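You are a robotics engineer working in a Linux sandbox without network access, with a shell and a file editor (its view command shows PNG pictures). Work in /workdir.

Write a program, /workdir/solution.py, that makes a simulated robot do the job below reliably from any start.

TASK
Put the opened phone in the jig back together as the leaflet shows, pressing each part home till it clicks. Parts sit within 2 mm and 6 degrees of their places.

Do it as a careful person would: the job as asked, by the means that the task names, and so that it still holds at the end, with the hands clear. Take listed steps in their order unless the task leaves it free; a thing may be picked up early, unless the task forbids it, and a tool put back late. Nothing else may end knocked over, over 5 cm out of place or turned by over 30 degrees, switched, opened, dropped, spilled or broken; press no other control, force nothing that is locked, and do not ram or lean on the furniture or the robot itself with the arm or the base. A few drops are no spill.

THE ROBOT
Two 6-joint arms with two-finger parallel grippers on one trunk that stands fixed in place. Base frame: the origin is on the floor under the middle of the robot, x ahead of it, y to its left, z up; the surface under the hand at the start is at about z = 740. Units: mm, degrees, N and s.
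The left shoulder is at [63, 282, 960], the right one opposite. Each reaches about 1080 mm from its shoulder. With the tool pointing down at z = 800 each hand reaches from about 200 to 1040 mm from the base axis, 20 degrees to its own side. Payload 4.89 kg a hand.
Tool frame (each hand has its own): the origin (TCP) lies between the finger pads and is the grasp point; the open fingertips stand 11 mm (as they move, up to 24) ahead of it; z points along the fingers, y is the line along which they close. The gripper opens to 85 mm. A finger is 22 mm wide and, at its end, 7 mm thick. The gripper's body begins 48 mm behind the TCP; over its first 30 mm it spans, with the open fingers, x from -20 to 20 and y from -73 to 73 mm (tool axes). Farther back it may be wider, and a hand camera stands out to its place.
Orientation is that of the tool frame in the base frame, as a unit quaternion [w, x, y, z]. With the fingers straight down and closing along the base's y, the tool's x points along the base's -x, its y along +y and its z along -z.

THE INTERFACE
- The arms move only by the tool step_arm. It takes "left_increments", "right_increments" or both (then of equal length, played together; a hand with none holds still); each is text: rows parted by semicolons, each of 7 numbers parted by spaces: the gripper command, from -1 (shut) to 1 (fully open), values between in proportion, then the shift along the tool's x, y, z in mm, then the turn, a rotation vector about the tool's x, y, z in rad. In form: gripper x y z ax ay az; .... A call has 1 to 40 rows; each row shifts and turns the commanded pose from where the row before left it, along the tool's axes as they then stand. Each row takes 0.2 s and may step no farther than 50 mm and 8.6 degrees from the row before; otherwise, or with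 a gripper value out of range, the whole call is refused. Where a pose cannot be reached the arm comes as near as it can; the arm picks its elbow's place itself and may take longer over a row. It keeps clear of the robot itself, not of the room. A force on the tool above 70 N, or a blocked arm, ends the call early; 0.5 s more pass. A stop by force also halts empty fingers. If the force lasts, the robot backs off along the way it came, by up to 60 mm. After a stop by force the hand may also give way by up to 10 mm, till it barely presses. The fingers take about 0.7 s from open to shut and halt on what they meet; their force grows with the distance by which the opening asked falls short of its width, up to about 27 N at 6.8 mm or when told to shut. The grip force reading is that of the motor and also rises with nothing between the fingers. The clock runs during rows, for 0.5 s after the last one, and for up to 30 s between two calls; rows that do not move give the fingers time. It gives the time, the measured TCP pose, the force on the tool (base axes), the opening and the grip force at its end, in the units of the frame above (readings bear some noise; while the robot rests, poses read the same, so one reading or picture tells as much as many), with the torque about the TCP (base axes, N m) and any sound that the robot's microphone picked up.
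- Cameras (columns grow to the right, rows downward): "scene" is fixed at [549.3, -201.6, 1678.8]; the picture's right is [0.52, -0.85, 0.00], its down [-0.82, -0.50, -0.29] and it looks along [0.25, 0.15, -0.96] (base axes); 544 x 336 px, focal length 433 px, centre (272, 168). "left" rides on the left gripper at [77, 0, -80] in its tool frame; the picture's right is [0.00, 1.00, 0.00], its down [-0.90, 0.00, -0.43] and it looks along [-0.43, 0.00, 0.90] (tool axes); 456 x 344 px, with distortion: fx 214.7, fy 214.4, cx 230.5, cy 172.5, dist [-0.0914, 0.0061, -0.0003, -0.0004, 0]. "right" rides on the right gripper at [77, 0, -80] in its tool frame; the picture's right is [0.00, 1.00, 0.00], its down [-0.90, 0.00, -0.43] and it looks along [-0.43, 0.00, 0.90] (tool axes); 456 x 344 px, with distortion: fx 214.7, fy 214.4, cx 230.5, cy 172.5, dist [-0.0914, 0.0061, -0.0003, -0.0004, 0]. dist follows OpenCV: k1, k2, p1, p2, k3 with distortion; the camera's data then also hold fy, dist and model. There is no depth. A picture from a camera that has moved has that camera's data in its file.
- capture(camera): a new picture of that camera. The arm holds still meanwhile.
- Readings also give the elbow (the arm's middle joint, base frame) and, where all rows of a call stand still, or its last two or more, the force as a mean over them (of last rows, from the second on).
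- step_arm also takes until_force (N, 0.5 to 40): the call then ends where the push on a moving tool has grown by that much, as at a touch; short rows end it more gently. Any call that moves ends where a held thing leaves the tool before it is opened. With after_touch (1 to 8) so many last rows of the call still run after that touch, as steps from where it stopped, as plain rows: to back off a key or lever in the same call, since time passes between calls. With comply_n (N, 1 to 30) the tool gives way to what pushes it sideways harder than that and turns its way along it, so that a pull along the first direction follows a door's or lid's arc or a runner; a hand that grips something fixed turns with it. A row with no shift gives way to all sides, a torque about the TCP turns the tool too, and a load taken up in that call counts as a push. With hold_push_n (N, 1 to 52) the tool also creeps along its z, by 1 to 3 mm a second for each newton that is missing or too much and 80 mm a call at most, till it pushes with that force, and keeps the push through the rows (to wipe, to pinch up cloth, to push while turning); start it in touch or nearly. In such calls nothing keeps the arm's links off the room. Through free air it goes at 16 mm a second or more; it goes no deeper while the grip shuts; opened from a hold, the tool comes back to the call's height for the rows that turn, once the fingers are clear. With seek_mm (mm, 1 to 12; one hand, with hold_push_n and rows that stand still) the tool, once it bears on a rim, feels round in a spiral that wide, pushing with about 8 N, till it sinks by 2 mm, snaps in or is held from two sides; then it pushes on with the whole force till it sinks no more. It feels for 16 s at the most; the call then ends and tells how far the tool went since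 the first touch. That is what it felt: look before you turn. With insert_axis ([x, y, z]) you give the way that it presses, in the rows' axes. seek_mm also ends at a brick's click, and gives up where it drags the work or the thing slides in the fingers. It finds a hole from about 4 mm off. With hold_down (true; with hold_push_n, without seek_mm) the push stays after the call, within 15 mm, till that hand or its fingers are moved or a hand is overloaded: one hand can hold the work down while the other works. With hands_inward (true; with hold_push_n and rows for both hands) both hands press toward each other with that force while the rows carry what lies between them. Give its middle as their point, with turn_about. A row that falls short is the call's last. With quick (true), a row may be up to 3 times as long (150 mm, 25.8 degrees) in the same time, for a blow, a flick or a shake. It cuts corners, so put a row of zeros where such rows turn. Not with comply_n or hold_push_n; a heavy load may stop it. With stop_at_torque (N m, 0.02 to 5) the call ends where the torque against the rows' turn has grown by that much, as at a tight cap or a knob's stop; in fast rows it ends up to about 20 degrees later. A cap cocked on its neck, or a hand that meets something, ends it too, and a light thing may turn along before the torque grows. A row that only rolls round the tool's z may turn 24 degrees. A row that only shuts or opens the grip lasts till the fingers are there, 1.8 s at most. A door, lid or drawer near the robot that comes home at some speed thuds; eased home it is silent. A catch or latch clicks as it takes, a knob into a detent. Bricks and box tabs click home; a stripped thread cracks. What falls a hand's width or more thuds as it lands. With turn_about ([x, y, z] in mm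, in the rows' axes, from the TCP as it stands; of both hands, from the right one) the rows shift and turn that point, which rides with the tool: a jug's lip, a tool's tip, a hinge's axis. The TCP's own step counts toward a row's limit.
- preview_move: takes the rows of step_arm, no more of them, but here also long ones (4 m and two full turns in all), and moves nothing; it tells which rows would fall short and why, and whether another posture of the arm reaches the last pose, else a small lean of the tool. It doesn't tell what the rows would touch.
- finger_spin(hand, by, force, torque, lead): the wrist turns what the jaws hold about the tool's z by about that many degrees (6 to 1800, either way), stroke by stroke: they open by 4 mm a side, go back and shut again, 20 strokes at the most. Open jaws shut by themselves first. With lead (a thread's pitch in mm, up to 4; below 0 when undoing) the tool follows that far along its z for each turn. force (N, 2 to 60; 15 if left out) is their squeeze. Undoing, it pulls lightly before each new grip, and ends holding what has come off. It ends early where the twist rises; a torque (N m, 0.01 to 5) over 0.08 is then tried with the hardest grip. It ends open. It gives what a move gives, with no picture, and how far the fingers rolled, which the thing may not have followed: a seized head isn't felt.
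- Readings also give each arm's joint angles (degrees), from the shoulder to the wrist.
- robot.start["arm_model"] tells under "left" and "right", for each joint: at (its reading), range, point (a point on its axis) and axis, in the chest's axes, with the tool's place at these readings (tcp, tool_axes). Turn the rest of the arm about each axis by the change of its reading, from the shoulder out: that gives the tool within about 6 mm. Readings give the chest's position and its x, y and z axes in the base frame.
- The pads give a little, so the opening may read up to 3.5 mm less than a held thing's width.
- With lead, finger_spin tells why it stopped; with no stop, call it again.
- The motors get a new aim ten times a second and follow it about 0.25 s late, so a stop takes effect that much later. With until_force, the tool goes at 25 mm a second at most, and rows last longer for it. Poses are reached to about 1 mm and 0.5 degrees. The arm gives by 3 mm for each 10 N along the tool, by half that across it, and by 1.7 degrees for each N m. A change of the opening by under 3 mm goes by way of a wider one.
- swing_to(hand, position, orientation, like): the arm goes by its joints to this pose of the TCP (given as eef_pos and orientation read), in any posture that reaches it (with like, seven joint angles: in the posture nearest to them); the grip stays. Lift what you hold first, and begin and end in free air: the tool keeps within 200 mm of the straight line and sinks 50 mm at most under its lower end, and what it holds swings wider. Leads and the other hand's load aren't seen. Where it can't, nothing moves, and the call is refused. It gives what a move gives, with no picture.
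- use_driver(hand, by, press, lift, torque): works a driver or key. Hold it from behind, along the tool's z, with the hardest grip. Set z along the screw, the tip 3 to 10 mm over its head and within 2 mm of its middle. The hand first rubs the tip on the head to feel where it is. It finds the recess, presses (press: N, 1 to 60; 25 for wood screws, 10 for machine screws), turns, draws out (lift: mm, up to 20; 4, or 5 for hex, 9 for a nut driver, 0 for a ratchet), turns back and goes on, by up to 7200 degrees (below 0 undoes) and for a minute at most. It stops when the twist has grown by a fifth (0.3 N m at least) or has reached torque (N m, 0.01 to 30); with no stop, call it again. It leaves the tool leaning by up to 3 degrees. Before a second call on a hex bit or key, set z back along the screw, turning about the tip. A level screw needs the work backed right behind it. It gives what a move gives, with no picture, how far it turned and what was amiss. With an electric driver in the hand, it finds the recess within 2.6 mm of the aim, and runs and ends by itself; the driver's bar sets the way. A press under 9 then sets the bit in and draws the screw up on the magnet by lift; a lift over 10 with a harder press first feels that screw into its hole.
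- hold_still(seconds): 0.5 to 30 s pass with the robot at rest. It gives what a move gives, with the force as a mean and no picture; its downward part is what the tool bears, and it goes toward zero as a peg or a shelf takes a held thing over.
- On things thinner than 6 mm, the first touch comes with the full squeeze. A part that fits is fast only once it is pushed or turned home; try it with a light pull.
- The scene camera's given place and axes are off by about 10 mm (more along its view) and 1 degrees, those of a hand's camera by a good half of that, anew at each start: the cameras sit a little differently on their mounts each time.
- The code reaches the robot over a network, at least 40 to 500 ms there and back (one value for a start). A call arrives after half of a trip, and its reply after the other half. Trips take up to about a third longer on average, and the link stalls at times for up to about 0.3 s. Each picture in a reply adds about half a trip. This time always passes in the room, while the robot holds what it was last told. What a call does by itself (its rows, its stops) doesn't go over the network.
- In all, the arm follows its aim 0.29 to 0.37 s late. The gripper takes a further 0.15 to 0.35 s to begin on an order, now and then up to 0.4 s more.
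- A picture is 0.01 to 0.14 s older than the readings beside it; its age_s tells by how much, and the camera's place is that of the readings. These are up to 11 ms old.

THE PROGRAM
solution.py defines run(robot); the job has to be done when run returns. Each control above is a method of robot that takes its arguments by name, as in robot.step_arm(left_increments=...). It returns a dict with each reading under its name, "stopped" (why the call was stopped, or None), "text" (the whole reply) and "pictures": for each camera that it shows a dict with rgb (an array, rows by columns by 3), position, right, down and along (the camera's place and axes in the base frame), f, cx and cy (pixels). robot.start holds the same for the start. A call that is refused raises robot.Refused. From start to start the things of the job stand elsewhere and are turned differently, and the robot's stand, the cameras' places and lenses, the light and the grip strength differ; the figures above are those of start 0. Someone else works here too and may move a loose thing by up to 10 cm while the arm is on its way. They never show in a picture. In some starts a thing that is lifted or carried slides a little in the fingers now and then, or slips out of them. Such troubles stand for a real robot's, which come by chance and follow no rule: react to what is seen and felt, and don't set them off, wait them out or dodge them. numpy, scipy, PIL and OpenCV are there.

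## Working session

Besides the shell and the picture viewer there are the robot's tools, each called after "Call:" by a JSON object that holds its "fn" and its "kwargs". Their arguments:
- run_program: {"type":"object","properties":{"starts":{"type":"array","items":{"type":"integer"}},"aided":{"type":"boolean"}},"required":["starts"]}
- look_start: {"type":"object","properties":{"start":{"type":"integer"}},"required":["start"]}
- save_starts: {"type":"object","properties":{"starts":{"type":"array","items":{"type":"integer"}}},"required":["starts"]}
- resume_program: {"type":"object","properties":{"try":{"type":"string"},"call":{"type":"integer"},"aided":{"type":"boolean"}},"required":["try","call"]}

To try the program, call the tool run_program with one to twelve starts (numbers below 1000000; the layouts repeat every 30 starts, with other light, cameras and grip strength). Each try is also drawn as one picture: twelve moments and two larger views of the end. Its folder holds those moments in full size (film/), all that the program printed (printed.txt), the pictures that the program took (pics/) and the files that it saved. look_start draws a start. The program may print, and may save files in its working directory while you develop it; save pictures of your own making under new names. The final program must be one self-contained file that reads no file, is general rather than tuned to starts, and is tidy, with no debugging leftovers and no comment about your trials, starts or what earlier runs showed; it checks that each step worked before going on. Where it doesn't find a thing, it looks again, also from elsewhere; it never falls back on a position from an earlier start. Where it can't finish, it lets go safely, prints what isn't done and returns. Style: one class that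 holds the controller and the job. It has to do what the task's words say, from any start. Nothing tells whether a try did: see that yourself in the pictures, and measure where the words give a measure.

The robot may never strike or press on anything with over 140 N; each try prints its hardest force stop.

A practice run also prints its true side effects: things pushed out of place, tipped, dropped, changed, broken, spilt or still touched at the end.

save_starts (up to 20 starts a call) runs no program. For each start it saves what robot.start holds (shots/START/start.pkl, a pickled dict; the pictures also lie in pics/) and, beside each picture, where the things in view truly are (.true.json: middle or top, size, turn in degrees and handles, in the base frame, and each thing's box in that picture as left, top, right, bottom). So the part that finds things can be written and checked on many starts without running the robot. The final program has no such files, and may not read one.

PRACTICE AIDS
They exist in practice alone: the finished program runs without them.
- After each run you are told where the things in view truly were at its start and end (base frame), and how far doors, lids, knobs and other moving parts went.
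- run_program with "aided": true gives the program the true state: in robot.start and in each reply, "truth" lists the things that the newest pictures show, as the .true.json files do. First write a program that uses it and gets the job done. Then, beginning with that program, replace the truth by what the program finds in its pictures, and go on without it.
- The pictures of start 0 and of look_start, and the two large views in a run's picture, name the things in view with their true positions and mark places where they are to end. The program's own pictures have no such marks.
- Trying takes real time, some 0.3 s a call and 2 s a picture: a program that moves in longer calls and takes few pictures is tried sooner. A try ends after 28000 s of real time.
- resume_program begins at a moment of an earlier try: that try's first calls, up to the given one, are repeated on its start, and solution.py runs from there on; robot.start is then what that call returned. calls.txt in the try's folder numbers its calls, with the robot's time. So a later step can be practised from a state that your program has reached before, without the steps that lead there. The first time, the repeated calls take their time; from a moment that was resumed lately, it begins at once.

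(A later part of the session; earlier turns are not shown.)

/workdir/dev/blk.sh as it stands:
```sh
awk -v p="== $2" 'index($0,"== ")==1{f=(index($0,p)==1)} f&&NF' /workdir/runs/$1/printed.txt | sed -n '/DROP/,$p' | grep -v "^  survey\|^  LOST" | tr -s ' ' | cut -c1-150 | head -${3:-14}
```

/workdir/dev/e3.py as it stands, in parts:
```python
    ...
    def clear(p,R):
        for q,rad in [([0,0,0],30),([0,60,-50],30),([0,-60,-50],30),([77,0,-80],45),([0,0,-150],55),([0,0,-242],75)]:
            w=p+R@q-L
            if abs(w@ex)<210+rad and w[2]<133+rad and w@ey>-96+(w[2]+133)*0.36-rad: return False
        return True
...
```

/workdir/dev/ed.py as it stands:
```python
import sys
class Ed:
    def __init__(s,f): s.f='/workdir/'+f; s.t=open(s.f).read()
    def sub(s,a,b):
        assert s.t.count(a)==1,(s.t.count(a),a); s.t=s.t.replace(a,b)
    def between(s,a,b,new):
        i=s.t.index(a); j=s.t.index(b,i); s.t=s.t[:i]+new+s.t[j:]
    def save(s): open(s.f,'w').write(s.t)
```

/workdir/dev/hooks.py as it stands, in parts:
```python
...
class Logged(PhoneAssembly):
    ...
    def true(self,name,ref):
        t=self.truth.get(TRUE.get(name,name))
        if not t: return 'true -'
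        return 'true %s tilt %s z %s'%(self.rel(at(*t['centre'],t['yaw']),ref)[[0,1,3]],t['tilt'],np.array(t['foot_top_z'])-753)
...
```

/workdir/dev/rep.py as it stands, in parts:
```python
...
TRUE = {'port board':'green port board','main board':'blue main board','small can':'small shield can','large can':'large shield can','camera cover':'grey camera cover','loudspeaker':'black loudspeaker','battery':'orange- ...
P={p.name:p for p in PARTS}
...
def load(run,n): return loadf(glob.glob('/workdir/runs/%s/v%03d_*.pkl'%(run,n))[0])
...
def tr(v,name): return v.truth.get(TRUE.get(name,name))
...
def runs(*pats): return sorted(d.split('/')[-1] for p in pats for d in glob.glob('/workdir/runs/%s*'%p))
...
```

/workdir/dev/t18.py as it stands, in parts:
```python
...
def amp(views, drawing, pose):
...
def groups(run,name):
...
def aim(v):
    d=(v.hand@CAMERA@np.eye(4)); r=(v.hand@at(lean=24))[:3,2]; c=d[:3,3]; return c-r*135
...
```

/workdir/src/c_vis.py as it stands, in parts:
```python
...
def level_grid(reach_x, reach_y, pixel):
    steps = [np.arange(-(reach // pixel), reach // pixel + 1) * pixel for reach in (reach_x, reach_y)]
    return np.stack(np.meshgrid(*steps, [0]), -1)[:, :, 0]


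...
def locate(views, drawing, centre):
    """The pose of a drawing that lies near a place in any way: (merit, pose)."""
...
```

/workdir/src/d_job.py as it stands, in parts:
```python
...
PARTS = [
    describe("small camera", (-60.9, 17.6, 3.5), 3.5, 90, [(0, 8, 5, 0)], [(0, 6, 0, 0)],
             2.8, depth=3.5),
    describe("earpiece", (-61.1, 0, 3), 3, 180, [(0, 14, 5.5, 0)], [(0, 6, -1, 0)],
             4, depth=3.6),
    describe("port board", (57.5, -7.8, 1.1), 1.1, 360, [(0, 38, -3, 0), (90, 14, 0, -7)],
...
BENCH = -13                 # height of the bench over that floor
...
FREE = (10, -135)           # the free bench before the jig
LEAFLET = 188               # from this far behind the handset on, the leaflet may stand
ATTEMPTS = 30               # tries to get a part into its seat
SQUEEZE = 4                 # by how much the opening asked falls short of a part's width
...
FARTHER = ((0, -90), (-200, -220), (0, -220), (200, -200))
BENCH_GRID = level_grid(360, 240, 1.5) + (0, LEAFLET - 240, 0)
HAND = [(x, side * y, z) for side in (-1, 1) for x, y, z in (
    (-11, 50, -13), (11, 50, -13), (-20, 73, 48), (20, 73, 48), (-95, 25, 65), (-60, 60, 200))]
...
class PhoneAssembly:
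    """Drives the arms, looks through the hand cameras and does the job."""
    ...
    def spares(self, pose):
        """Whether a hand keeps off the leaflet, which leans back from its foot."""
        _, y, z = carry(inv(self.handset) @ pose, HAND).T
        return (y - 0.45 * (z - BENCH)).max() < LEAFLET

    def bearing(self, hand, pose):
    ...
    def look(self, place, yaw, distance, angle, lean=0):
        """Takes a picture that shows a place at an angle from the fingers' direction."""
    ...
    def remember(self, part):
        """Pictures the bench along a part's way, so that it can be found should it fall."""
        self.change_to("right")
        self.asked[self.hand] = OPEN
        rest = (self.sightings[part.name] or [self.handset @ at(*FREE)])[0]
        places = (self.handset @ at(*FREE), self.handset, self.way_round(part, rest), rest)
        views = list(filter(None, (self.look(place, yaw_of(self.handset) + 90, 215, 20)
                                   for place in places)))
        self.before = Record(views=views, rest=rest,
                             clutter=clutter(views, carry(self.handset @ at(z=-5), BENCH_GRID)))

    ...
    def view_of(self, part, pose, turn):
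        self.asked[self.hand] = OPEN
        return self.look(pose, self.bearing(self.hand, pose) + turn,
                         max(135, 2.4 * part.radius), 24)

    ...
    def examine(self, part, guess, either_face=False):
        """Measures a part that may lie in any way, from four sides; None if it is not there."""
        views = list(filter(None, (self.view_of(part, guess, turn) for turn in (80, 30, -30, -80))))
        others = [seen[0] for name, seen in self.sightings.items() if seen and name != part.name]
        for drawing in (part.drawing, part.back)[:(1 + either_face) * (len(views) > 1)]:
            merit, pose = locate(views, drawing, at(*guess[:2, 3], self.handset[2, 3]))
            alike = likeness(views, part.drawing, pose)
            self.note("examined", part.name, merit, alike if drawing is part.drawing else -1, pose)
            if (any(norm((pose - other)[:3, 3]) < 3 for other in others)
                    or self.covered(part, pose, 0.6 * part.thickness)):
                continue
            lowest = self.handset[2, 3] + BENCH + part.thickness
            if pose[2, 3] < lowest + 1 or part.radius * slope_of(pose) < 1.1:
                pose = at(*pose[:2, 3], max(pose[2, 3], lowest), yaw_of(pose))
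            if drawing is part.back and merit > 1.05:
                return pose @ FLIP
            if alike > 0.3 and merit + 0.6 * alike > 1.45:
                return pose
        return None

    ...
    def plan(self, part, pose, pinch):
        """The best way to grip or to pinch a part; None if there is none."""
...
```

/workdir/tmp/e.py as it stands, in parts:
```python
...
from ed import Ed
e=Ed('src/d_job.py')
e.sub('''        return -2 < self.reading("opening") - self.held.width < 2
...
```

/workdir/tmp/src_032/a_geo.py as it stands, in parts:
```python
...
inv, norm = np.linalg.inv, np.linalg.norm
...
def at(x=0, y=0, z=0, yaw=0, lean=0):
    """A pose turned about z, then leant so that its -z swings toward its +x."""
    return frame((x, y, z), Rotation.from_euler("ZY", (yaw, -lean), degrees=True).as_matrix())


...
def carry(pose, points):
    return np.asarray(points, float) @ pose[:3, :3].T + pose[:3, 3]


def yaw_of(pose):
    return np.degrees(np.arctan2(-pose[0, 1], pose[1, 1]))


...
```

```bash
cd /workdir; ls shots | tr '\n' ' '; ls shots/0 shots/0/pics; python3 - <<'E'
import json
d=json.load(open('/workdir/shots/0/pics/000_scene.true.json')); print(str(d)[:600])
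E
cat dev/lay.py | head -30
```

```text
0 1 10 11 12 13 14 15 16 17 18 19 2 20 21 22 23 24 25 26 27 28 29 3 4 5 6 7 8 9 shots/0:
pics
start.pkl

shots/0/pics:
000_left.json
000_left.png
000_left.true.json
000_right.json
000_right.png
000_right.true.json
000_scene.json
000_scene.png
000_scene.true.json
{'time_s': 0.0, 'things': [{'name': 'earpiece', 'centre': [708.0, 107.0, 755.0], 'size': [6.0, 14.0, 3.0], 'yaw': -47.0, 'tilt': 0, 'foot_top_z': [753.0, 756.0]}, {'name': 'green port board', 'centre': [933.0, -166.0, 755.0], 'size': [14.0, 38.0, 4.0], 'yaw': -43.0, 'tilt': 0, 'foot_top_z': [753.0, 756.0], 'box': [336, 133, 347, 149]}, {'name': 'blue main board', 'centre': [592.0, 90.0, 754.0], 'size': [95.0, 56.0, 3.0], 'yaw': 43.0, 'tilt': 0, 'foot_top_z': [753.0, 756.0], 'box': [150, 192, 182, 234]}, {'name': 'large shield can', 'centre': [615.0, 16.0, 753.0], 'size': [22.0, 18.0, 2.0], 'ya
import sys; sys.path.insert(0,'/workdir/dev')
from lib import *
import json,glob
np.set_printoptions(suppress=True,precision=0,linewidth=200)
H0=np.array([742.46,-49.5,753.0])
allp={}
for s in range(30):
    seen={}
    for f in glob.glob(f'/workdir/shots/{s}/**/*.true.json',recursive=True):
        d=json.load(open(f)); d=d if isinstance(d,list) else d.get('things',d)
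        for t in d: seen[(t['name'],tuple(t['centre']))]=t
    for (n,c),t in seen.items(): allp.setdefault(n,[]).append([s,*(Rz(45)@(np.array(c)-H0)),t['yaw']+45,*t['size']])
for n,v in allp.items():
    v=np.array(v); print('%-24s'%n,len(v),'min',v[:,1:5].min(0),'max',v[:,1:5].max(0),v[0,5:])
d=pickle.load(open('/workdir/shots/0/start.pkl','rb')); print(d.keys()); print(d['arm_model']['right']); print(d['pictures']['right'].keys(),{k:v for k,v in d['pictures']['right'].items() if k!='rgb'}); print(d['right_orientation'])
```

```bash
cd /workdir; python3 dev/lay.py 2>/dev/null | head -24 | cut -c1-120; cat > dev/t22.py <<'E'
exec(open('/workdir/dev/rep.py').read())
import json
H=at(742.55,-49.65,753,-45)
def marg(pose,sl=0.5):
    _,y,z=carry(inv(H)@pose,HAND).T; return (y-sl*(z-BENCH)).max()
for s in range(30):
    T={}
    for f in glob.glob(f'/workdir/shots/{s}/pics/*.true.json'):
        for t in json.load(open(f))['things']: T[t['name']]=t
    j=PhoneAssembly(Record(start=pickle.load(open(f'/workdir/shots/{s}/start.pkl','rb')))); j.handset=H; j.mounts={'right':1}
    j.before=Record(clutter=np.zeros((5,5))); j.spares=lambda p:True
    got=[]; j.travel=lambda p,pause=0: got.append(p); j.picture=lambda:1
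    L=T.get('phone leaflet'); out=''
    if L: L=at(*L['centre'][:2],753,L['yaw']); out='foot %s'%carry(inv(H)@L,[(x,-96.5,0) for x in(-210,0,210)])[:,1].round()
    def real(pose):
        if L is None: return 0
        x,y,z=carry(inv(L)@pose,HAND).T; return (y+96.5-0.506*(z-BENCH))[abs(x)<230].max(initial=-99)
    for p in PARTS:
        t=T.get(TRUE.get(p.name,p.name))
        if not t: continue
        pose=at(*t['centre'][:2],753+p.rest,t['yaw']); got.clear()
        for turn in(30,-30): j.view_of(p,pose,turn)
        w=j.plan(p,pose,False)
        if w is None: out+=' | NO WAY '+p.name; continue
        a=max(map(marg,got)); b=marg(w.lies@w.grip)
        if max(a,b)>172 or len(got)<2: out+=' | %s v%.0f(%.0f) g%.0f(%.0f) %s'%(p.name,a,max(map(real,got)),b,real(w.lies@w.grip),w.hand[0]+str(len(got)))
    print(s,out)
E
python3 dev/t22.py
```

```text
earpiece                 24 min [-201.  -34.    2.  -25.] max [-135.  105.    2.   29.] [ 6. 14.  3.]
green port board         30 min [207. -41.   2. -13.] max [249.  81.   2.  16.] [14. 38.  4.]
blue main board          30 min [-284. -138.    1.   65.] max [-188.   32.    1.  119.] [95. 56.  3.]
large shield can         30 min [-232. -163.    0.  -25.] max [-114.  -21.    0.   29.] [22. 18.  2.]
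small shield can         30 min [-211. -101.    0.  -25.] max [-124.   39.    0.   29.] [13. 11.  2.]
large camera             29 min [-283.   19.    2.  -25.] max [-192.  182.    2.   29.] [11. 11.  4.]
sim card                 30 min [198.  40.   0. -13.] max [263. 163.   0.  16.] [22. 15.  1.]
grey camera cover        30 min [-266.  -47.   -1.  -25.] max [-201.  120.   -1.   29.] [30. 61.  4.]
black loudspeaker        30 min [147. -39.   0. -13.] max [189.  77.   0.  16.] [18. 61.  4.]
orange-tipped battery    30 min [ 160. -121.    3.  167.] max [226.  -4.   3. 196.] [52. 44.  5.]
teal back cover          30 min [-57. 100.   5. -19.] max [ 86. 160.   5.  25.] [140.  68.   5.]
open handset             29 min [-1. -1.  1.  0.] max [0. 0. 1. 0.] [140.  68.   8.]
blue parts rest          64 min [-238.  -76.   -7.  -25.] max [219. 160.  -4.  29.] [124. 236.  13.]
phone leaflet            17 min [-83. 291. 120.  -5.] max [ 44. 322. 120.   5.] [420. 193. 265.]
small camera             10 min [-223.   40.    2.  -25.] max [-152.   99.    2.   29.] [8. 8. 4.]
charger board            9 min [345. -28.   4.   0.] max [345. -28.   4.   0.] [23. 60.  9.]
level display            2 min [400. -42.   3.   0.] max [400. -42.   3.   0.] [14. 18. 16.]
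black parts rest         1 min [370.  50.  -7.   0.] max [370.  50.  -7.   0.] [110. 240.  13.]
dict_keys(['stopped', 'text', 'time_s', 'left_eef_pos', 'left_orientation', 'left_ft_force', 'left_moment', 'left_openin
{'at': [6.42, 17.85, 0.0, 89.36, 107.21, 90.0, 6.43], 'range': [[-170.0, 170.0], [-95.0, 112.0], [0.0, 0.0], [2.0, 164.0
dict_keys(['position', 'right', 'down', 'along', 'f', 'cx', 'cy', 'fy', 'dist', 'model', 'age_s', 'rgb']) {'position': a
[0.0, 0.0, 1.0, 0.0]
0 foot [188. 207. 225.] | large camera v179(-14) g151(-45) r2
1 foot [220. 209. 198.]
2 
3 foot [197. 197. 197.]
4  | back cover v133(0) g174(0) r2
5 foot [207. 215. 222.] | back cover v141(-75) g185(-32) l2
6 foot [203. 196. 188.]
7 
8 foot [229. 218. 207.]
9  | large camera v173(0) g156(0) r2
10 foot [220. 205. 190.]
11 foot [227. 212. 197.]
12 foot [218. 218. 218.] | back cover v143(-75) g185(-33) r2
13 
14 
15 foot [217. 224. 231.]
16 foot [222. 225. 229.] | sim card v184(-78) g164(-99) r2 | back cover v152(-75) g201(-26) l2
17  | large camera v207(0) g195(0) l2 | back cover v148(0) g198(0) l2
18 foot [194. 194. 194.] | large camera v175(-19) g153(-60) r2
19 foot [212. 208. 205.]
20 
21 
22 foot [223. 205. 187.]
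23 
24 foot [215. 226. 237.]
25 foot [201. 212. 223.] | large camera v179(-23) g153(-49) r2 | back cover v137(-75) g184(-28) l2
26  | large camera v176(0) g154(0) r2 | back cover v135(0) g179(0) r2
27  | back cover v133(0) g178(0) r2
28  | back cover v136(0) g178(0) r2
29 foot [214. 207. 200.]
```

```bash
cd /workdir; sh dev/blk.sh 033_start21 "coin motor" 400 | grep -n "examined\|changed\|gripped" | sed -n 18,36p | cut -c1-140; grep -n "changed\|stirr\|true \[" runs/030_start17/printed.txt | grep -v "measured\|inspected\|examined" | sed -n 1,40p | tr -s ' ' | cut -c1-100
```

```text
46: changed 2.05 [238.5 93. -10. ]
47: examined m0.74 L0.45 tilt 8 [177.02 79.63 -0.16 45.63] true [ 3.41 0.79 98.43] tilt 90 z [-10. 4.]
48: examined m0.99 L-1.00 tilt 50 [180.12 83.44 -3.79 49.49] true [-0.67 0.3 97.01] tilt 90 z [-10. 4.]
49: examined m0.71 L0.26 tilt 2 [243.63 89.22 5.52 108.73] true [14.52 63.78 35.28] tilt 90 z [-10. 4.]
50: examined m0.53 L-0.50 tilt 31 [253.61 91.6 0.52 109.31] true [23.84 62.73 33.25] tilt 90 z [-10. 4.]
51: examined m0.76 L0.42 tilt 11 [176.09 79.98 -0.06 44.51] true [ 2.97 0.06 99.54] tilt 90 z [-10. 4.]
52: examined m0.76 L0.42 tilt 13 [177.3 78.98 1.47 42.82] true [ 4.12 0.83 101.25] tilt 90 z [-10. 4.]
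53: examined m1.23 L0.71 tilt 5 [-226.08 71.1 1.39 45.6 ] true -
54: examined m1.22 L0.30 tilt 3 [-13.97 117.15 7.62 45.05] true [ 111.92 -160.61 98.96] tilt 90 z [-10. 4.]
55: examined m0.77 L0.31 tilt 17 [177.5 80.16 -1.33 45.06] true [ 2.8 0.58 99.35] tilt 90 z [-10. 4.]
56: examined m1.20 L0.75 tilt 14 [-225.72 71.7 0.15 85.09] true -
57: gripped right 10.0 yaw 40 lean 20 [ 0.18 0.2 -0.67] op 11.2 18.3 true -
61: examined m1.11 L0.63 tilt 2 [ 54.92 22.93 4.58 109.01] true -
65: examined m1.11 L0.57 tilt 2 [ 55.48 22.25 4.57 109.01] true -
69: examined m1.11 L0.56 tilt 1 [ 55.43 22.35 4.2 109.01] true -
70: examined m1.07 L0.63 tilt 5 [ 55.47 22.37 3.98 108.95] true -
72: gripped right 10.0 yaw 124 lean 20 [0.51 0.88 4.74] op 5.8 0.0 true -
75: examined m1.11 L0.45 tilt 8 [47.77 27.07 8.87 60.89] true -
76: changed 6.52 [49.5 30. 4. ]
5: gripped right 8 yaw 28 lean 0 [ 0.21 -0.45 -0.04] op 7.8 14.6 true [ 0.56 -0.31 -90.02] tilt 1 z 
8: true [-76.29 74.51 172.96] tilt 0 z [-13. -9.]
9: changed 3.92 [-76.5 72. -10. ]
10: changed 1.73 [-70.5 57. 4. ]
11: changed 1.54 [-85.5 72. 4. ]
13: gripped right 8.0 yaw 38 lean 20 [-0.51 -0.42 0.04] op 7.8 22.3 true [-0.39 -0.23 89.86] tilt 0 
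14: over [-0.05 0.53 8.2 -0.02] low 8.1 op 7.8/22.1 true [ 0.18 -0.2 89.98] tilt 0 z [ 8. 12.]
23: gripped right 14 yaw 118 lean 0 [ 0.63 -0.44 0.43] op 14.1 16.7 true [ 0.37 -0.06 -0.15] tilt 2 
26: true [-144.16 95.77 -17.04] tilt 0 z [-8. -5.]
27: changed 1.54 [-145.5 93. -10. ]
29: gripped right 14.0 yaw -63 lean 20 [ 2.13 1.97 -0.13] op 11.3 2.2 true [ 3.56 -1.76 44.2 ] tilt 
31: true [-140.63 93.65 25.96] tilt 90 z [-8. 6.]
33: changed 2.13 [-168. 31.5 -10. ]
34: changed 1.96 [-187.5 -10.5 -10. ]
35: changed 1.79 [-235.5 -1.5 -3. ]
41: stirring 0 [-168.32 31.93 24.39 134.8 ] f [-0.2, 0.6, 0.5] 
42: stirred 0 [-161.45 38.65 24.19 134.8 ] f [-2.0, -1.0, 3.3] 
44: changed 2.44 [-171. 30. -10.]
45: changed 2.27 [-186. -10.5 -10. ]
46: changed 2.09 [-240. 25.5 -10. ]
60: stirring 1 [-170.44 29.67 24.29 105.06] f [-0.7, 0.5, 0.4] 
61: stirred 1 [-191.23 24.03 15.49 105.22] f [1.8, -1.9, 3.0] 
63: changed 2.55 [-175.5 28.5 -10. ]
64: changed 2.30 [-186. -10.5 -10. ]
65: changed 2.19 [-166.5 39. 4. ]
71: stirring 2 [-175.32 28.47 25.99 104.96] f [0.4, -0.2, -0.9] 
72: stirred 2 [-184.09 26.22 23.79 104.96] f [0.3, 0.1, 0.2] 
74: changed 2.78 [-181.5 30. -10. ]
75: changed 2.36 [-166.5 37.5 4. ]
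76: changed 2.27 [-186. -10.5 -10. ]
82: stirring 3 [-181.4 30.74 18.19 74.76] f [0.3, 0.2, -0.8] 
83: stirred 3 [-202.61 36.97 16.29 74.76] f [-0.4, -0.5, 0.1] 
85: changed 2.86 [-189. 31.5 -10. ]
86: changed 2.53 [-169.5 39. -3. ]
87: changed 2.26 [-186. -10.5 -10. ]
92: true [-140.63 92.23 25.96] tilt 90 z [-8. 6.]
96: gripped right 6.0 yaw 133 lean 32 [ 2.81 -0.27 3.42] op 2.0 0.0 true [ 64.46 -44.7 -61.66] tilt 
98: true [-140.63 92.23 25.96] tilt 90 z [-8. 6.]
101: changed 2.86 [-189. 34.5 -10. ]
102: changed 2.53 [-169.5 39. -3. ]
```

```bash
cd /workdir; python3 - <<'E'
import sys; sys.path.insert(0,'dev')
from ed import Ed
e=Ed('src/d_job.py')
e.sub('''LEAFLET = 188               # from this far behind the handset on, the leaflet may stand
''','''LEAFLET = 200               # about this far behind the handset stands the leaflet
''')
e.sub('''        """Whether a hand keeps off the leaflet, which leans back from its foot."""
        _, y, z = carry(inv(self.handset) @ pose, HAND).T
        return (y - 0.45 * (z - BENCH)).max() < LEAFLET
''','''        """Whether a hand keeps off the leaflet, which leans back and leaves room round a rest."""
        rest = (inv(self.handset) @ self.before.rest)[1, 3] if self.before else 0
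        _, y, z = carry(inv(self.handset) @ pose, HAND).T
        return (y - (z - BENCH) / 2).max() < max(LEAFLET - 8, rest + 48)
''')
e.sub('''        views = list(filter(None, (self.look(place, yaw_of(self.handset) + 90, 215, 20)
''','''        views = list(filter(None, (self.look(place, yaw_of(self.handset) + 90, 215, 20)
''')
e.sub('''        others = [seen[0] for name, seen in self.sightings.items() if seen and name != part.name]
''','''        others = [self.sightings[other.name][0] for other in PARTS if other is not part
                  and self.sightings.get(other.name) and 0.5 < other.radius / part.radius < 2]
''')
e.sub('''norm((pose - other)[:3, 3]) < 3 for''','''norm((pose - other)[:3, 3]) < 5 for''')
e.sub('level_grid(360, 240, 1.5) + (0, LEAFLET - 240, 0)','level_grid(360, 240, 1.5) + (0, LEAFLET - 250, 0)')
e.save()
E
sed -i 's/j.before=Record(clutter=np.zeros((5,5))); j.spares=lambda p:True/j.before=Record(clutter=np.zeros((5,5)))/; s/got.clear()/got.clear(); j.before.rest=pose/; s/max(a,b)>172/max(a,b)>192/; s/for turn in(30,-30): j.view_of(p,pose,turn)/for turn in(30,-30): j.view_of(p,pose,turn)\n        assert j.look(pose,45,215,20); got.pop()/' dev/t22.py; python3 dev/t22.py | grep '|'
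cat > dev/t23.py <<'E'
exec(open('/workdir/dev/t18.py').read().split("name=sys.argv")[0])
for name in sys.argv[1:]:
  part=P[name]; out=[]
  for run in runs('033','030','029','028'):
    seen=[]
    for g in groups(run,name):
        i=0
        while i+4<=len(g) and len(out)<14:
            q=g[i:i+4]; a=np.array([aim(v) for v in q])
            if np.ptp(a[:,:2],axis=0).max()>(5 if part.radius<50 else 60): i+=1; continue
            i+=4; c=a.mean(0); ts=[tr(v,name) for v in q if tr(v,name)]
            key=tuple(np.round(c[:2]/16))+(ts[0]['tilt']//20 if ts else -1,)
            if key in seen or not ts or ts[0]['tilt']>45 or norm(np.array(ts[0]['centre'][:2])-c[:2])>(12 if part.radius<50 else 40): continue
            seen.append(key)
            m,pose=locate(q,part.drawing,at(*ts[0]['centre'][:2],753)); L,A=amp(q,part.drawing,pose)
            out.append('%.2f/%.2f/%.2f'%(m,L,A/L))
  print(name,' '.join(out),flush=True)
E
(timeout 560 python3 dev/t23.py "small can" "port board" "camera cover" "battery" &  timeout 560 python3 dev/t23.py "large can" "back cover" "main board" "sim card"; wait)
```

```text
16 foot [222. 225. 229.] | back cover v152(-75) g201(-26) l2
17  | large camera v207(0) g195(0) l2 | back cover v148(0) g198(0) l2
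small can 1.34/0.79/0.43 1.38/0.90/0.35 1.41/0.91/0.38 1.43/0.91/0.43 1.09/0.76/0.22 1.63/0.97/0.51 1.45/0.94/0.50 1.09/0.92/0.42 1.42/0.92/0.41 1.45/0.92/0.48 1.45/0.93/0.39 1.29/0.87/0.29 1.41/0.87/0.33 1.52/0.91/0.39
large can 1.53/0.91/0.44 1.47/0.92/0.38 1.30/0.82/0.27 1.48/0.96/0.55 1.52/0.92/0.46 1.59/0.90/0.34 1.54/0.94/0.43 1.47/0.88/0.34 1.54/0.92/0.33 1.49/0.90/0.38 1.45/0.79/0.41 1.40/0.95/0.43 1.34/0.92/0.37 1.44/0.79/0.48
back cover 1.54/0.92/1.21 1.45/0.88/0.95 1.37/0.80/0.79 1.51/0.91/1.16 1.17/0.72/0.86 1.17/0.69/0.86 1.16/0.65/0.83 1.34/0.84/1.12 1.33/0.86/0.78 1.46/0.92/1.24 1.32/0.88/1.15 1.49/0.94/1.01 1.51/0.92/1.14 1.31/0.86/0.83
port board 1.38/0.63/1.11 1.64/0.72/1.09 1.61/0.76/0.88 1.48/0.74/1.07 1.55/0.77/1.01 1.66/0.75/1.00 1.67/0.76/1.05 1.67/0.76/1.09 1.57/0.77/1.04 1.52/0.80/1.09 1.61/0.79/1.09 1.36/0.74/1.18 1.64/0.76/1.06 1.63/0.76/1.01
camera cover 1.45/0.87/0.80 1.39/0.90/0.69 1.36/0.86/0.69 1.43/0.83/0.71 1.57/0.93/0.89 1.27/0.68/0.64 1.38/0.83/0.73 1.57/0.90/0.81 1.56/0.94/0.90 1.32/0.78/0.72 1.25/0.82/0.71 1.41/0.87/0.78 1.61/0.93/0.90
main board 1.29/0.91/1.03 1.20/0.91/0.93 1.15/0.90/1.04 1.25/0.91/0.95 1.31/0.91/1.01 1.36/0.92/1.01 1.23/0.89/1.00 1.34/0.92/1.00 1.32/0.90/1.03 1.36/0.91/0.99 1.11/0.79/1.07 1.32/0.92/1.01 1.37/0.92/1.02 1.33/0.92/1.00
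battery 1.53/0.89/1.24 1.68/0.89/1.23 1.61/0.87/1.28 1.60/0.86/1.31 1.62/0.88/1.18 1.61/0.88/1.26 1.54/0.87/1.25 1.68/0.87/1.30
sim card 1.72/0.98/0.88 1.73/0.97/0.86 1.70/0.98/0.87 1.76/0.91/0.69 1.76/0.91/0.70 1.76/0.91/0.70 1.78/0.98/0.96 1.79/0.98/0.86 1.78/0.97/0.87 1.55/0.98/0.88 1.79/0.95/0.79 1.81/0.95/0.80 1.81/0.96/0.79 1.79/0.95/0.80
```

```bash
cd /workdir; wc -l src/*.py; cat dev/build.sh; cat dev/cfg.py; ls runs 2>/dev/null | tail -5; ls
```

```text
   89 src/a_geo.py
   65 src/b_draw.py
  283 src/c_vis.py
  805 src/d_job.py
 1242 total
cat /workdir/src/[a-d]_*.py "$@" > /workdir/solution.py
ATTEMPTS=16
SEED=1; FLIPS=False; SKIP=('port board','camera cover','loudspeaker','battery','back cover'); DROPS=('small camera','earpiece','coin motor','small can','large can','large camera','sim card')
033_start23
033_start24
033_start25
033_start26
033_start27
dev
pics
runs
shots
solution.py
src
start0
tmp
```

```bash
cd /workdir; cat src/a_geo.py src/b_draw.py
```

```text
"""Puts the opened phone in the jig back together, in the order of its leaflet.

Units are mm, degrees and N. Poses are 4 x 4 matrices. A thing's frame lies in its top face,
z up; in the assembled phone all frames are parallel, x toward the port end. A hand's frame is
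its tool frame turned so that z points up the fingers and x away from the hand's camera.
"""
from itertools import product
from types import SimpleNamespace as Record

import cv2
import numpy as np
from scipy.fft import fft2, ifft2, irfft2, next_fast_len, rfft2
from scipy.ndimage import gaussian_filter1d, map_coordinates
from scipy.optimize import least_squares
from scipy.spatial.transform import Rotation

inv, norm = np.linalg.inv, np.linalg.norm


# ---------------------------------------------------------------- geometry

def frame(position=(0, 0, 0), axes=np.eye(3)):
    pose = np.eye(4)
    pose[:3, :3], pose[:3, 3] = axes, position
    return pose


def at(x=0, y=0, z=0, yaw=0, lean=0):
    """A pose turned about z, then leant so that its -z swings toward its +x."""
    return frame((x, y, z), Rotation.from_euler("ZY", (yaw, -lean), degrees=True).as_matrix())


def nudge(vector):
    """The pose of a shift and a rotation vector."""
    return frame(vector[:3], Rotation.from_rotvec(vector[3:6]).as_matrix())


def difference(a, b):
    """The shift and rotation vector, in a's axes, that lead from a to b."""
    step = inv(a) @ b
    return np.r_[step[:3, 3], Rotation.from_matrix(step[:3, :3]).as_rotvec()]


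def carry(pose, points):
    return np.asarray(points, float) @ pose[:3, :3].T + pose[:3, 3]


def yaw_of(pose):
    return np.degrees(np.arctan2(-pose[0, 1], pose[1, 1]))


def slope_of(pose):
    """The sine of a pose's tilt."""
    return norm(pose[:2, 2])


def wrap(angle, period=360):
    return (angle + period / 2) % period - period / 2


def crossing(starts, ends):
    """The point nearest to lines, each given by two of its points."""
    rays = [(b - a) / norm(b - a) for a, b in zip(starts, ends)]
    across = [np.eye(3) - np.outer(ray, ray) for ray in rays]
    return np.linalg.solve(sum(across), sum(m @ a for m, a in zip(across, starts)))


def box(x0, x1, y0, y1, radii=(0, 0, 0, 0)):
    """Counter-clockwise outline of a rectangle; the radii run from the (x1, y1) corner on."""
    points = []
    corners = ((x1, y1, 1, 1), (x0, y1, -1, 1), (x0, y0, -1, -1), (x1, y0, 1, -1))
    for quarter, ((x, y, sx, sy), r) in enumerate(zip(corners, radii)):
        for a in np.radians(np.linspace(0, 90, 7 if r else 1) + 90 * quarter):
            points.append((x + r * (np.cos(a) - sx), y + r * (np.sin(a) - sy)))
    return np.array(points)


def rim_of(outline):
    """Points in space at even steps round an outline."""
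    closed = np.insert(np.vstack([outline, outline[:1]]), 2, 0, 1)
    run = np.r_[0, np.cumsum(norm(np.diff(closed, axis=0), axis=1))]
    return np.transpose([np.interp(np.arange(0, run[-1], 1.5), run, axis) for axis in closed.T])


def disc(x, y, r):
    a = np.linspace(0, 2 * np.pi, 24, endpoint=False)
    return np.c_[x + r * np.cos(a), y + r * np.sin(a)]


# ---------------------------------------------------------------- what the things look like

# A drawing lists patches, later ones on top: outline, height, colour (None for an opening) and
# the height of the wall under its edge (None where the edge is not one to measure).
TRAY, MAT, JIG = (88, 130, 162), (112, 145, 122), (98, 102, 110)
BLACK, DARK, STEEL, GOLD = (30, 32, 33), (44, 47, 47), (150, 160, 157), (188, 165, 105)
BOARD, PLATE, ORANGE = (50, 78, 102), (150, 150, 162), (172, 95, 45)

HANDSET = [(box(*clamp), 0, ORANGE, 3) for clamp in (
    (-58, -37.8, 33, 42), (37.8, 58, 33, 42), (-58, -37.8, -42, -33), (37.8, 58, -42, -33),
    (-77.9, -69, -20, 20), (69, 77.9, -20, 20))] + [
    (box(-70.5, 70.5, -34.5, 34.5, (9, 9, 9, 9)), 2.8, BLACK, None),
    (box(-53, 46.2, -29, 29), 0, PLATE, None),
    (box(-39, -18.2, -7.05, 11.5), 0, (115, 92, 52), 0),
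    (box(2.55, 6.55, -23.3, 4.6), 0, (78, 82, 78), 0),
    (box(28.55, 32.55, -23.3, 4.6), 0, (78, 82, 78), 0)]


def can(x, y):
    holes = [(disc(i * x / 2, j * y / 2, 0.55), 0, DARK, 0) for i in (-1, 1) for j in (-1, 1)]
    return [(box(-x, x, -y, y), 0, STEEL, 2.4)] + holes


DRAWINGS = {
    "small camera": [(box(-4, 4, -4, 4), 0, (35, 37, 39), 3.5),
                     (disc(0, 0, 1.7), 0.4, (60, 63, 80), 0)],
    "earpiece": [(box(-3, 3, -7, 7), 0, STEEL, 3), (box(-1.5, 1.5, -5, 5), 0, BLACK, 0)],
    "port board": [(box(-7, 7, -19, 19), 0, (64, 98, 56), 1.1),
                   (disc(0, -10, 3.5), 0.2, (160, 135, 65), 0),
                   (box(2, 7, 5.5, 12.5), 2.2, STEEL, None)],
    "coin motor": [(disc(0, 0, 5), 0, (135, 115, 62), 3), (disc(0, 0, 2.5), 0.2, BLACK, 0)],
    "main board": [
        (np.array([(47.5, 28), (-47.5, 28), (-47.5, -28), (-3.3, -28), (-3.3, 17.6),
                   (47.5, 17.6)]), 0, BOARD, 1.1),
        (box(-26.4, -8.2, 8.8, 23), 1.3, (170, 178, 178), 1.3),
        (box(-25.3, -9.3, 9.9, 21.9), 1.3, DARK, 0),
        (box(-44.1, -34.9, -21.8, -14.6), 1.3, (170, 178, 178), 1.3),
        (box(-43, -36, -20.7, -15.7), 1.3, DARK, 0),
        (box(-29.5, -4.3, -24.5, -6.3), 1.4, STEEL, 1.4),
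        (box(-28.4, -5.4, -23.4, -7.4), 1.2, DARK, 0),
        (box(-42.4, -36.4, -2, 2), 0.1, GOLD, 0),
        (box(38.8, 44.4, 20, 25.6), 0.9, DARK, 1)] + [
        (box(x - 1.3, x + 1.3, y - 0.7, y + 0.7), 0.5, GOLD, 0)
        for x in (-22.2, -17.7, -13.2) for y in (-17.4, -13.4)],
    "small can": can(6.5, 5.5),
    "large can": can(11, 9),
    "sim card": [(np.array([(11, 7.5), (-11, 7.5), (-11, -7.5), (7.5, -7.5), (11, -4)]),
                  0, (162, 60, 54), 1),
                 (box(-9, 9, 2.05, 5.25), 0.2, (205, 203, 197), 0)],
    "large camera": [(box(-5.5, 5.5, -5.5, 5.5), 0, STEEL, 3.6),
                     (disc(0, 0, 4.1), 0.2, DARK, 0), (disc(0, 0, 2.2), 0.4, (58, 61, 88), 0)],
    "camera cover": [(box(-15, 15, -30.7, 30.7, (0, 6, 6, 0)), 0, (100, 105, 107), 2),
                     (box(0.3, 13.3, -6.5, 6.5), 0, None, -1)] + [
        (box(-11, 9, y - 0.8, y + 0.8), 0.1, GOLD, 0) for y in (-23.2, -18.2, 22.8)],
    "loudspeaker": [(box(-9, 9, -30.7, 30.7, (6, 0, 0, 6)), 0, DARK, 2),
                    (box(-5.5, 5.5, -22, -5), 0.2, STEEL, 0),
                    (box(-4.9, -2.2, 12, 18), 0.2, (170, 118, 52), 0)],
    "battery": [(box(-26, 26, -22, 22), 0, (165, 170, 162), 5),
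                (box(-26, -19, -22, 22), 0, ORANGE, 5)],
    "back cover": [(box(-70, 70, -34, 34, (9, 9, 9, 9)), 0, (50, 113, 120), 4),
                   (disc(-45, 0, 6.8), 0.4, STEEL, 0), (disc(-45, 0, 5.2), 0.6, DARK, 0)] + [
        (box(x - 0.5, x + 0.5, -20, -7), 0.2, (25, 58, 62), None) for x in (52.6, 54.9, 57.1, 59.4)],
}
```

```bash
cd /workdir; cat src/c_vis.py
```

```text
# ---------------------------------------------------------------- measuring in pictures

OPPONENTS = np.float32([[0.58, 0.58, 0.58], [1.4, 0, -1.4], [0.8, -1.6, 0.8]])
TILTS = [at(yaw=way) @ at(lean=angle) @ at(yaw=-way)
         for angle, count in ((0, 1), (13, 6), (26, 12), (40, 12))
         for way in range(0, 360, 360 // count)]


def replace(record, **fields):
    return Record(**{**vars(record), **fields})


def log_colour(rgb):
    return np.log(np.asarray(rgb, np.float32) + 12)


def fingertip(opening):
    """How far the fingertips stand beyond the TCP."""
    return np.sqrt(57.15 ** 2 - (opening / 2 - 5.5) ** 2) - 32.9


def project(view, points):
    q = carry(inv(view.camera), points)
    fx, fy, cx, cy, k1, k2, p1, p2 = view.lens
    x, y = np.moveaxis(q[..., :2] / np.maximum(q[..., 2:], 1), -1, 0)
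    r = x * x + y * y
    radial = 1 + k1 * r + k2 * r * r
    return np.stack([cx + fx * (x * radial + 2 * p1 * x * y + p2 * (r + 2 * x * x)),
                     cy + fy * (y * radial + 2 * p2 * x * y + p1 * (r + 2 * y * y))], -1)


def in_sight(view, points, margin=1.0):
    """Which points lie in the picture and are not hidden by the hand's own fingers."""
    u, v = np.moveaxis(project(view, points), -1, 0)
    eye = carry(inv(view.hand), view.camera[:3, 3])
    ray = carry(inv(view.hand), points) - eye
    to_tips = (-fingertip(view.opening) - margin - eye[2]) / np.minimum(ray[..., 2], -1)
    to_far_side = (11 + margin - eye[0]) / np.maximum(ray[..., 0], 1)
    last = eye + np.minimum(np.minimum(to_tips, to_far_side), 1)[..., None] * ray
    hidden = (last[..., 0] > -11 - margin) & (abs(last[..., 1]) > view.opening / 2 - margin)
    height, width = view.image.shape[:2]
    return (u > 3) & (u < width - 4) & (v > 3) & (v < height - 45) & ~hidden


def sample(view, points):
    pixels = project(view, points).astype(np.float32)
    return cv2.remap(view.image, pixels[..., 0], pixels[..., 1], cv2.INTER_CUBIC,
                     borderMode=cv2.BORDER_REPLICATE)


def edges_of(drawing, ground):
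    """Points along a drawing's edges, with their normals, walls and contrasts (0 if unknown)."""
    outlines = [patch[0].astype(np.float32) for patch in drawing]
    ground = ground or (np.nan,) * 3
    colours = [log_colour(patch[2] or ground) for patch in drawing] + [log_colour(ground)]

    def patch_at(point):
        for index in reversed(range(len(outlines))):
            if cv2.pointPolygonTest(outlines[index], tuple(map(float, point)), False) > 0:
                return index
        return -1

    rows = []
    for index, (outline, height, _, wall) in enumerate(drawing):
        for a, b in zip(outline, np.roll(outline, -1, 0)) if wall is not None else ():
            length = norm(b - a)
            along = (b - a) / length
            normal = np.array([along[1], -along[0]])
            count = int(np.clip(length - 1, 1, 24))
            for offset in (np.arange(count) - (count - 1) / 2) * (length - 1) / count:
                point = (a + b) / 2 + offset * along
                outside = patch_at(point + 0.2 * normal)
                contrast = colours[index] - colours[outside]
                if patch_at(point - 0.2 * normal) == index > outside and not norm(contrast) < 0.15:
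                    rows.append([*point, height, *normal, 0, *contrast, wall,
                                 min(1, length / count), index])
    rows = np.nan_to_num(rows)
    return Record(points=rows[:, :3], normals=rows[:, 3:6], contrast=rows[:, 6:9],
                  wall=rows[:, 9], weight=rows[:, 10], patch=rows[:, 11])


def trace(view, edges, pose, reach):
    """Seeks each edge point along its normal: the offsets, and how they vary with the pose."""
    ray = carry(inv(pose), view.camera[:3, 3]) - edges.points
    slant = (ray * edges.normals).sum(1) / ray[:, 2]
    grain = np.maximum(norm(ray, axis=1) / 130, 1)
    steps = np.outer(grain, np.arange(-reach - 0.3, reach + 0.31, 0.1))
    across = edges.points[:, None] + steps[..., None] * edges.normals[:, None]
    along = np.cross(edges.normals, (0, 0, 1))[:, None]
    profile = sum(sample(view, carry(pose, across + side * along)) for side in (-0.3, 0, 0.3)) / 3
    profile = profile / (profile.mean(1, keepdims=True) + 12)
    slope = -gaussian_filter1d(profile, 2.5, axis=1, order=1, mode="nearest")[:, 3:-3]
    seen, wanted = slope @ OPPONENTS.T, edges.contrast @ OPPONENTS.T
    likeness = (((seen * wanted[:, None]).sum(-1) + 1e-9)
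                / (norm(seen, axis=2) * norm(wanted, axis=1)[:, None] + 1e-9))
    slope = norm(slope, axis=2) * np.clip(2 * likeness, 0, 1)
    peak, each = slope.argmax(1), np.arange(len(slope))
    inner = np.clip(peak, 1, slope.shape[1] - 2)
    a, b, c = (slope[each, inner + i] for i in (-1, 0, 1))
    offset = steps[each, inner + 3] + 0.05 * grain * (a - c) / np.minimum(a + c - 2 * b, -1e-9)
    usable = in_sight(view, carry(pose, edges.points)) & (slant * edges.wall < 0.3)
    found = usable & (peak == inner) & (b > 0.004 + 0.012 * norm(edges.contrast, axis=1))
    pull = edges.normals - np.outer(slant, (0, 0, 1))
    return Record(offset=offset / grain, usable=usable, found=found, weight=edges.weight,
                  rates=np.c_[pull, np.cross(edges.points, pull)] / grain[:, None])


def fit(views, edges, guess, slack, reaches=(2, 1.3, 0.8, 0.8)):
    """Moves a drawing onto the edges in the views. Slack tells how far off the guess may be.

    Returns the pose and the share of the edges in sight that agree with it.
    """
    stiffness = 1 / np.r_[slack[:3], np.radians(slack[3:])] ** 2
    pose = guess
    for reach in reaches:
        traces = [trace(view, edges, pose, reach) for view in views]
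        offset, usable, found, rates, weight = (
            np.concatenate([getattr(one, key) for one in traces])
            for key in ("offset", "usable", "found", "rates", "weight"))
        step, drift = np.zeros(6), difference(guess, pose)
        for scale in np.geomspace(reach, 0.25, 8):
            trust = found * weight / (1 + ((offset - rates @ step) / scale) ** 2) / 0.4 ** 2
            step = np.linalg.solve(rates.T @ (rates * trust[:, None]) + np.diag(stiffness),
                                   rates.T @ (offset * trust) - stiffness * drift)
        pose = pose @ nudge(step)
    agree = found & (abs(offset - rates @ step) < 0.45)
    return pose, weight[agree].sum() / max(weight[usable].sum(), 0.2 * weight.sum() / len(views))


def radius_of(drawing):
    return max(norm(patch[0], axis=1).max() for patch in drawing)


def slopes(rgb, softness):
    """Smoothed gradients of brightness and hue, in x and in y."""
    image = cv2.GaussianBlur(log_colour(np.maximum(rgb, 0)) @ OPPONENTS.T, (0, 0), softness)
    both = [cv2.Sobel(image, cv2.CV_32F, i, 1 - i, scale=1 / 8) for i in (1, 0)]
    return np.dstack(both).transpose(2, 0, 1).copy()


def render(drawing, ground, yaw, pixel):
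    """The drawing from above, with its origin in the middle pixel."""
    fine = 5
    outlines = [patch[0] @ at(yaw=yaw)[:2, :2].T / pixel for patch in drawing]
    half = np.ceil(abs(np.vstack(outlines)).max(0) + 3).astype(int)
    image = np.full((*(fine * (2 * half[::-1] + 1)), 3), ground, np.uint8)
    for outline, patch in zip(outlines, drawing):
        corners = np.round(((outline + half) * fine + fine // 2) * 16).astype(np.int32)
        cv2.fillPoly(image, [corners], patch[2] or ground, shift=4)
    return cv2.resize(image, tuple(map(int, 2 * half + 1)), interpolation=cv2.INTER_AREA)


def match(view, drawing, ground, centre, span, yaws, count=1):
    """The best places for a drawing in the plane of the pose centre: a list of (score, pose)."""
    radius = radius_of(drawing)
    grain = norm(view.camera[:3, 3] - centre[:3, 3]) / view.lens[0]
    pixel = np.clip(radius / 20, grain, 2 * grain)
    steps = np.arange(-(span + radius) // pixel - 8, (span + radius) // pixel + 9) * pixel
    grid = carry(centre, np.stack([*np.meshgrid(steps, steps), np.zeros((len(steps),) * 2)], -1))
    seen = in_sight(view, grid, 4)
    if seen.sum() < 200:
        return []
    left, top, width, height = cv2.boundingRect(seen.astype(np.uint8))
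    window = np.s_[top:top + height, left:left + width]
    grid, seen = grid[window], seen[window]
    found = slopes(sample(view, grid), 0.8)
    found *= seen / (norm(found, axis=0) + 0.06)
    shape = [next_fast_len(int(side + radius / pixel + 6), True) for side in seen.shape]
    found = rfft2(found, shape)
    scores, best_yaw = np.full(seen.shape, -1.0), np.zeros(seen.shape)
    for yaw in yaws:
        wanted = slopes(render(drawing, ground, yaw, pixel), 0.8)
        size = norm(wanted, axis=0)
        wanted = rfft2(wanted / (size + 0.15), shape)
        score = np.roll(irfft2((found * wanted.conj()).sum(0), shape),
                        np.array(size.shape) // 2, (0, 1))[:height, :width]
        score /= (size / (size + 0.15)).sum()
        best_yaw[score > scores] = yaw
        scores = np.maximum(scores, score)
    scores[norm(grid - centre[:3, 3], axis=-1) > span] = -1
    hits = []
    for _ in range(count):
        spot = np.unravel_index(scores.argmax(), scores.shape)
        hits.append((scores[spot], at(*grid[spot], yaw_of(centre) + best_yaw[spot])))
        scores[norm(grid - grid[spot], axis=-1) < radius] = -1
    return hits


def best(hits):
    return max(hits, key=lambda hit: hit[0])


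def level_grid(reach_x, reach_y, pixel):
    steps = [np.arange(-(reach // pixel), reach // pixel + 1) * pixel for reach in (reach_x, reach_y)]
    return np.stack(np.meshgrid(*steps, [0]), -1)[:, :, 0]


def ridges(rgb, floor):
    """Edges whatever their sign: complex numbers, turned twice as far as the edge."""
    x, y = np.split(slopes(rgb, 0.8), 2)
    doubled = ((x + 1j * y) ** 2).sum(0)
    return (doubled / (np.sqrt(abs(doubled)) + floor) ** 2).astype(np.complex64)


def sweep(views, drawing, centre):
    """For each tilt, the best pose of a drawing near a place, on any ground: (score, pose)."""
    radius = radius_of(drawing)
    pixel, span, yaws = max(0.65, radius / 20), 10 + 0.4 * radius, range(0, 360, 8)
    flat = level_grid(*[span + radius + 3 * pixel] * 2, pixel)
    inside, shape = np.nonzero(norm(flat, axis=-1) < span), [next_fast_len(len(flat))] * 2
    wanted = []
    for yaw in yaws:
        image = ridges(render(drawing, (255, 0, 255), yaw, pixel), 0.05)
        padded = np.pad(image / abs(image).sum(), [(0, shape[0] - n) for n in image.shape])
        wanted.append(fft2(np.roll(padded, -(np.array(image.shape) // 2), (0, 1))).conj())
    softness = 0.45 * pixel * views[0].lens[0] / norm((views[0].camera - centre)[:3, 3]) - 0.4
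    views = [replace(view, image=cv2.GaussianBlur(view.image, (0, 0), max(softness, 0.01)))
             for view in views]
    hits = []
    for tilt in (tilt for tilt in TILTS if radius * slope_of(tilt) < 36):
        layers = []
        for z in np.arange(-13, 13, 2.5 * pixel):
            plane = centre @ tilt @ at(z=z)
            grid = carry(plane, flat)
            seen = [in_sight(view, grid, 3) for view in views]
            found = sum(ridges(sample(view, grid), 0.02) * mask for view, mask in zip(views, seen))
            found /= np.maximum(sum(seen), 2)
            scores = ifft2(fft2(found, shape) * wanted).real[:, inside[0], inside[1]]
            turn, spot = np.unravel_index(scores.argmax(), scores.shape)
            layers.append((scores.max(), plane @ at(*flat[inside][spot], yaws[turn])))
        hits.append(best(layers))
    return hits


def locate(views, drawing, centre):
    """The pose of a drawing that lies near a place in any way: (merit, pose)."""
    hits = sorted(sweep(views, drawing, centre), key=lambda hit: 0.15 * slope_of(hit[1]) - hit[0])
    edges, fits = edges_of(drawing, None), []
    reaches = (*np.geomspace(1.5 + radius_of(drawing) / 9, 1.3, 4), 0.8, 0.8)
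    for score, guess in hits[:10]:
        pose, share = fit(views, edges, guess, (3, 3, 4, 8, 8, 6), reaches)
        fits.append((score + share - 0.3 * slope_of(pose), pose))
    return best(fits)


def likeness(views, drawing, pose):
    """How well the views show the marks within a drawing's outline; faint ones count less."""
    pixel = max(0.4, radius_of(drawing) / 40)
    wanted = render(drawing, drawing[0][2], 0, pixel)
    body = render([(*patch[:2], patch[2] and (255,) * 3) for patch in drawing], (0,) * 3, 0, pixel)
    grid = carry(pose, level_grid(*(np.array(wanted.shape[1::-1]) / 2 * pixel), pixel))
    inner = cv2.erode(body[..., 0], None, iterations=3) > 250
    marks = []
    for image, mask in [(wanted, inner)] + [
            (sample(view, grid).clip(0), inner & in_sight(view, grid, 3)) for view in views]:
        image = log_colour(image) * mask[..., None]
        near, far = (cv2.GaussianBlur(image, (0, 0), softness) / (
            cv2.GaussianBlur(mask * 1.0, (0, 0), softness)[..., None] + 1e-6) for softness in (1, 5))
        marks.append((near - far) * mask[..., None])
    wanted, seen = marks[0], np.mean(marks[1:], 0)
    return (wanted * seen).sum() / (norm(wanted) * max(norm(seen), 0.27 * norm(wanted)))


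def changes(before, after, stale, grid):
    """How much two views from one place differ at a grid's points, outside a stale outline."""
    mask = np.zeros(before.image.shape[:2], np.float32)
    cv2.fillPoly(mask, [project(before, stale).astype(np.int32)], 1)
    mask = sample(replace(before, image=cv2.dilate(mask, None, iterations=5)), grid)
    valid = in_sight(before, grid, 6) & (mask < 0.5)
    old, new = (cv2.GaussianBlur(log_colour(sample(view, grid).clip(0)) @ OPPONENTS.T, (0, 0), 0.7)
                for view in (before, after))
    new -= np.median((new - old)[valid], 0)
    beyond = np.maximum(new - cv2.dilate(old, None), cv2.erode(old, None) - new).max(-1)
    return np.clip(beyond / 0.1 - 0.4, 0, 1) * valid


def clutter(views, grid):
    """How rich in edges the views are round each point of a grid."""
    seen = [in_sight(view, grid, 6) for view in views]
    edges = sum(abs(ridges(sample(view, grid), 0.02)) * mask for view, mask in zip(views, seen))
    return cv2.GaussianBlur((edges + 0.01) / (sum(seen) + 0.05), (0, 0), 2)
```

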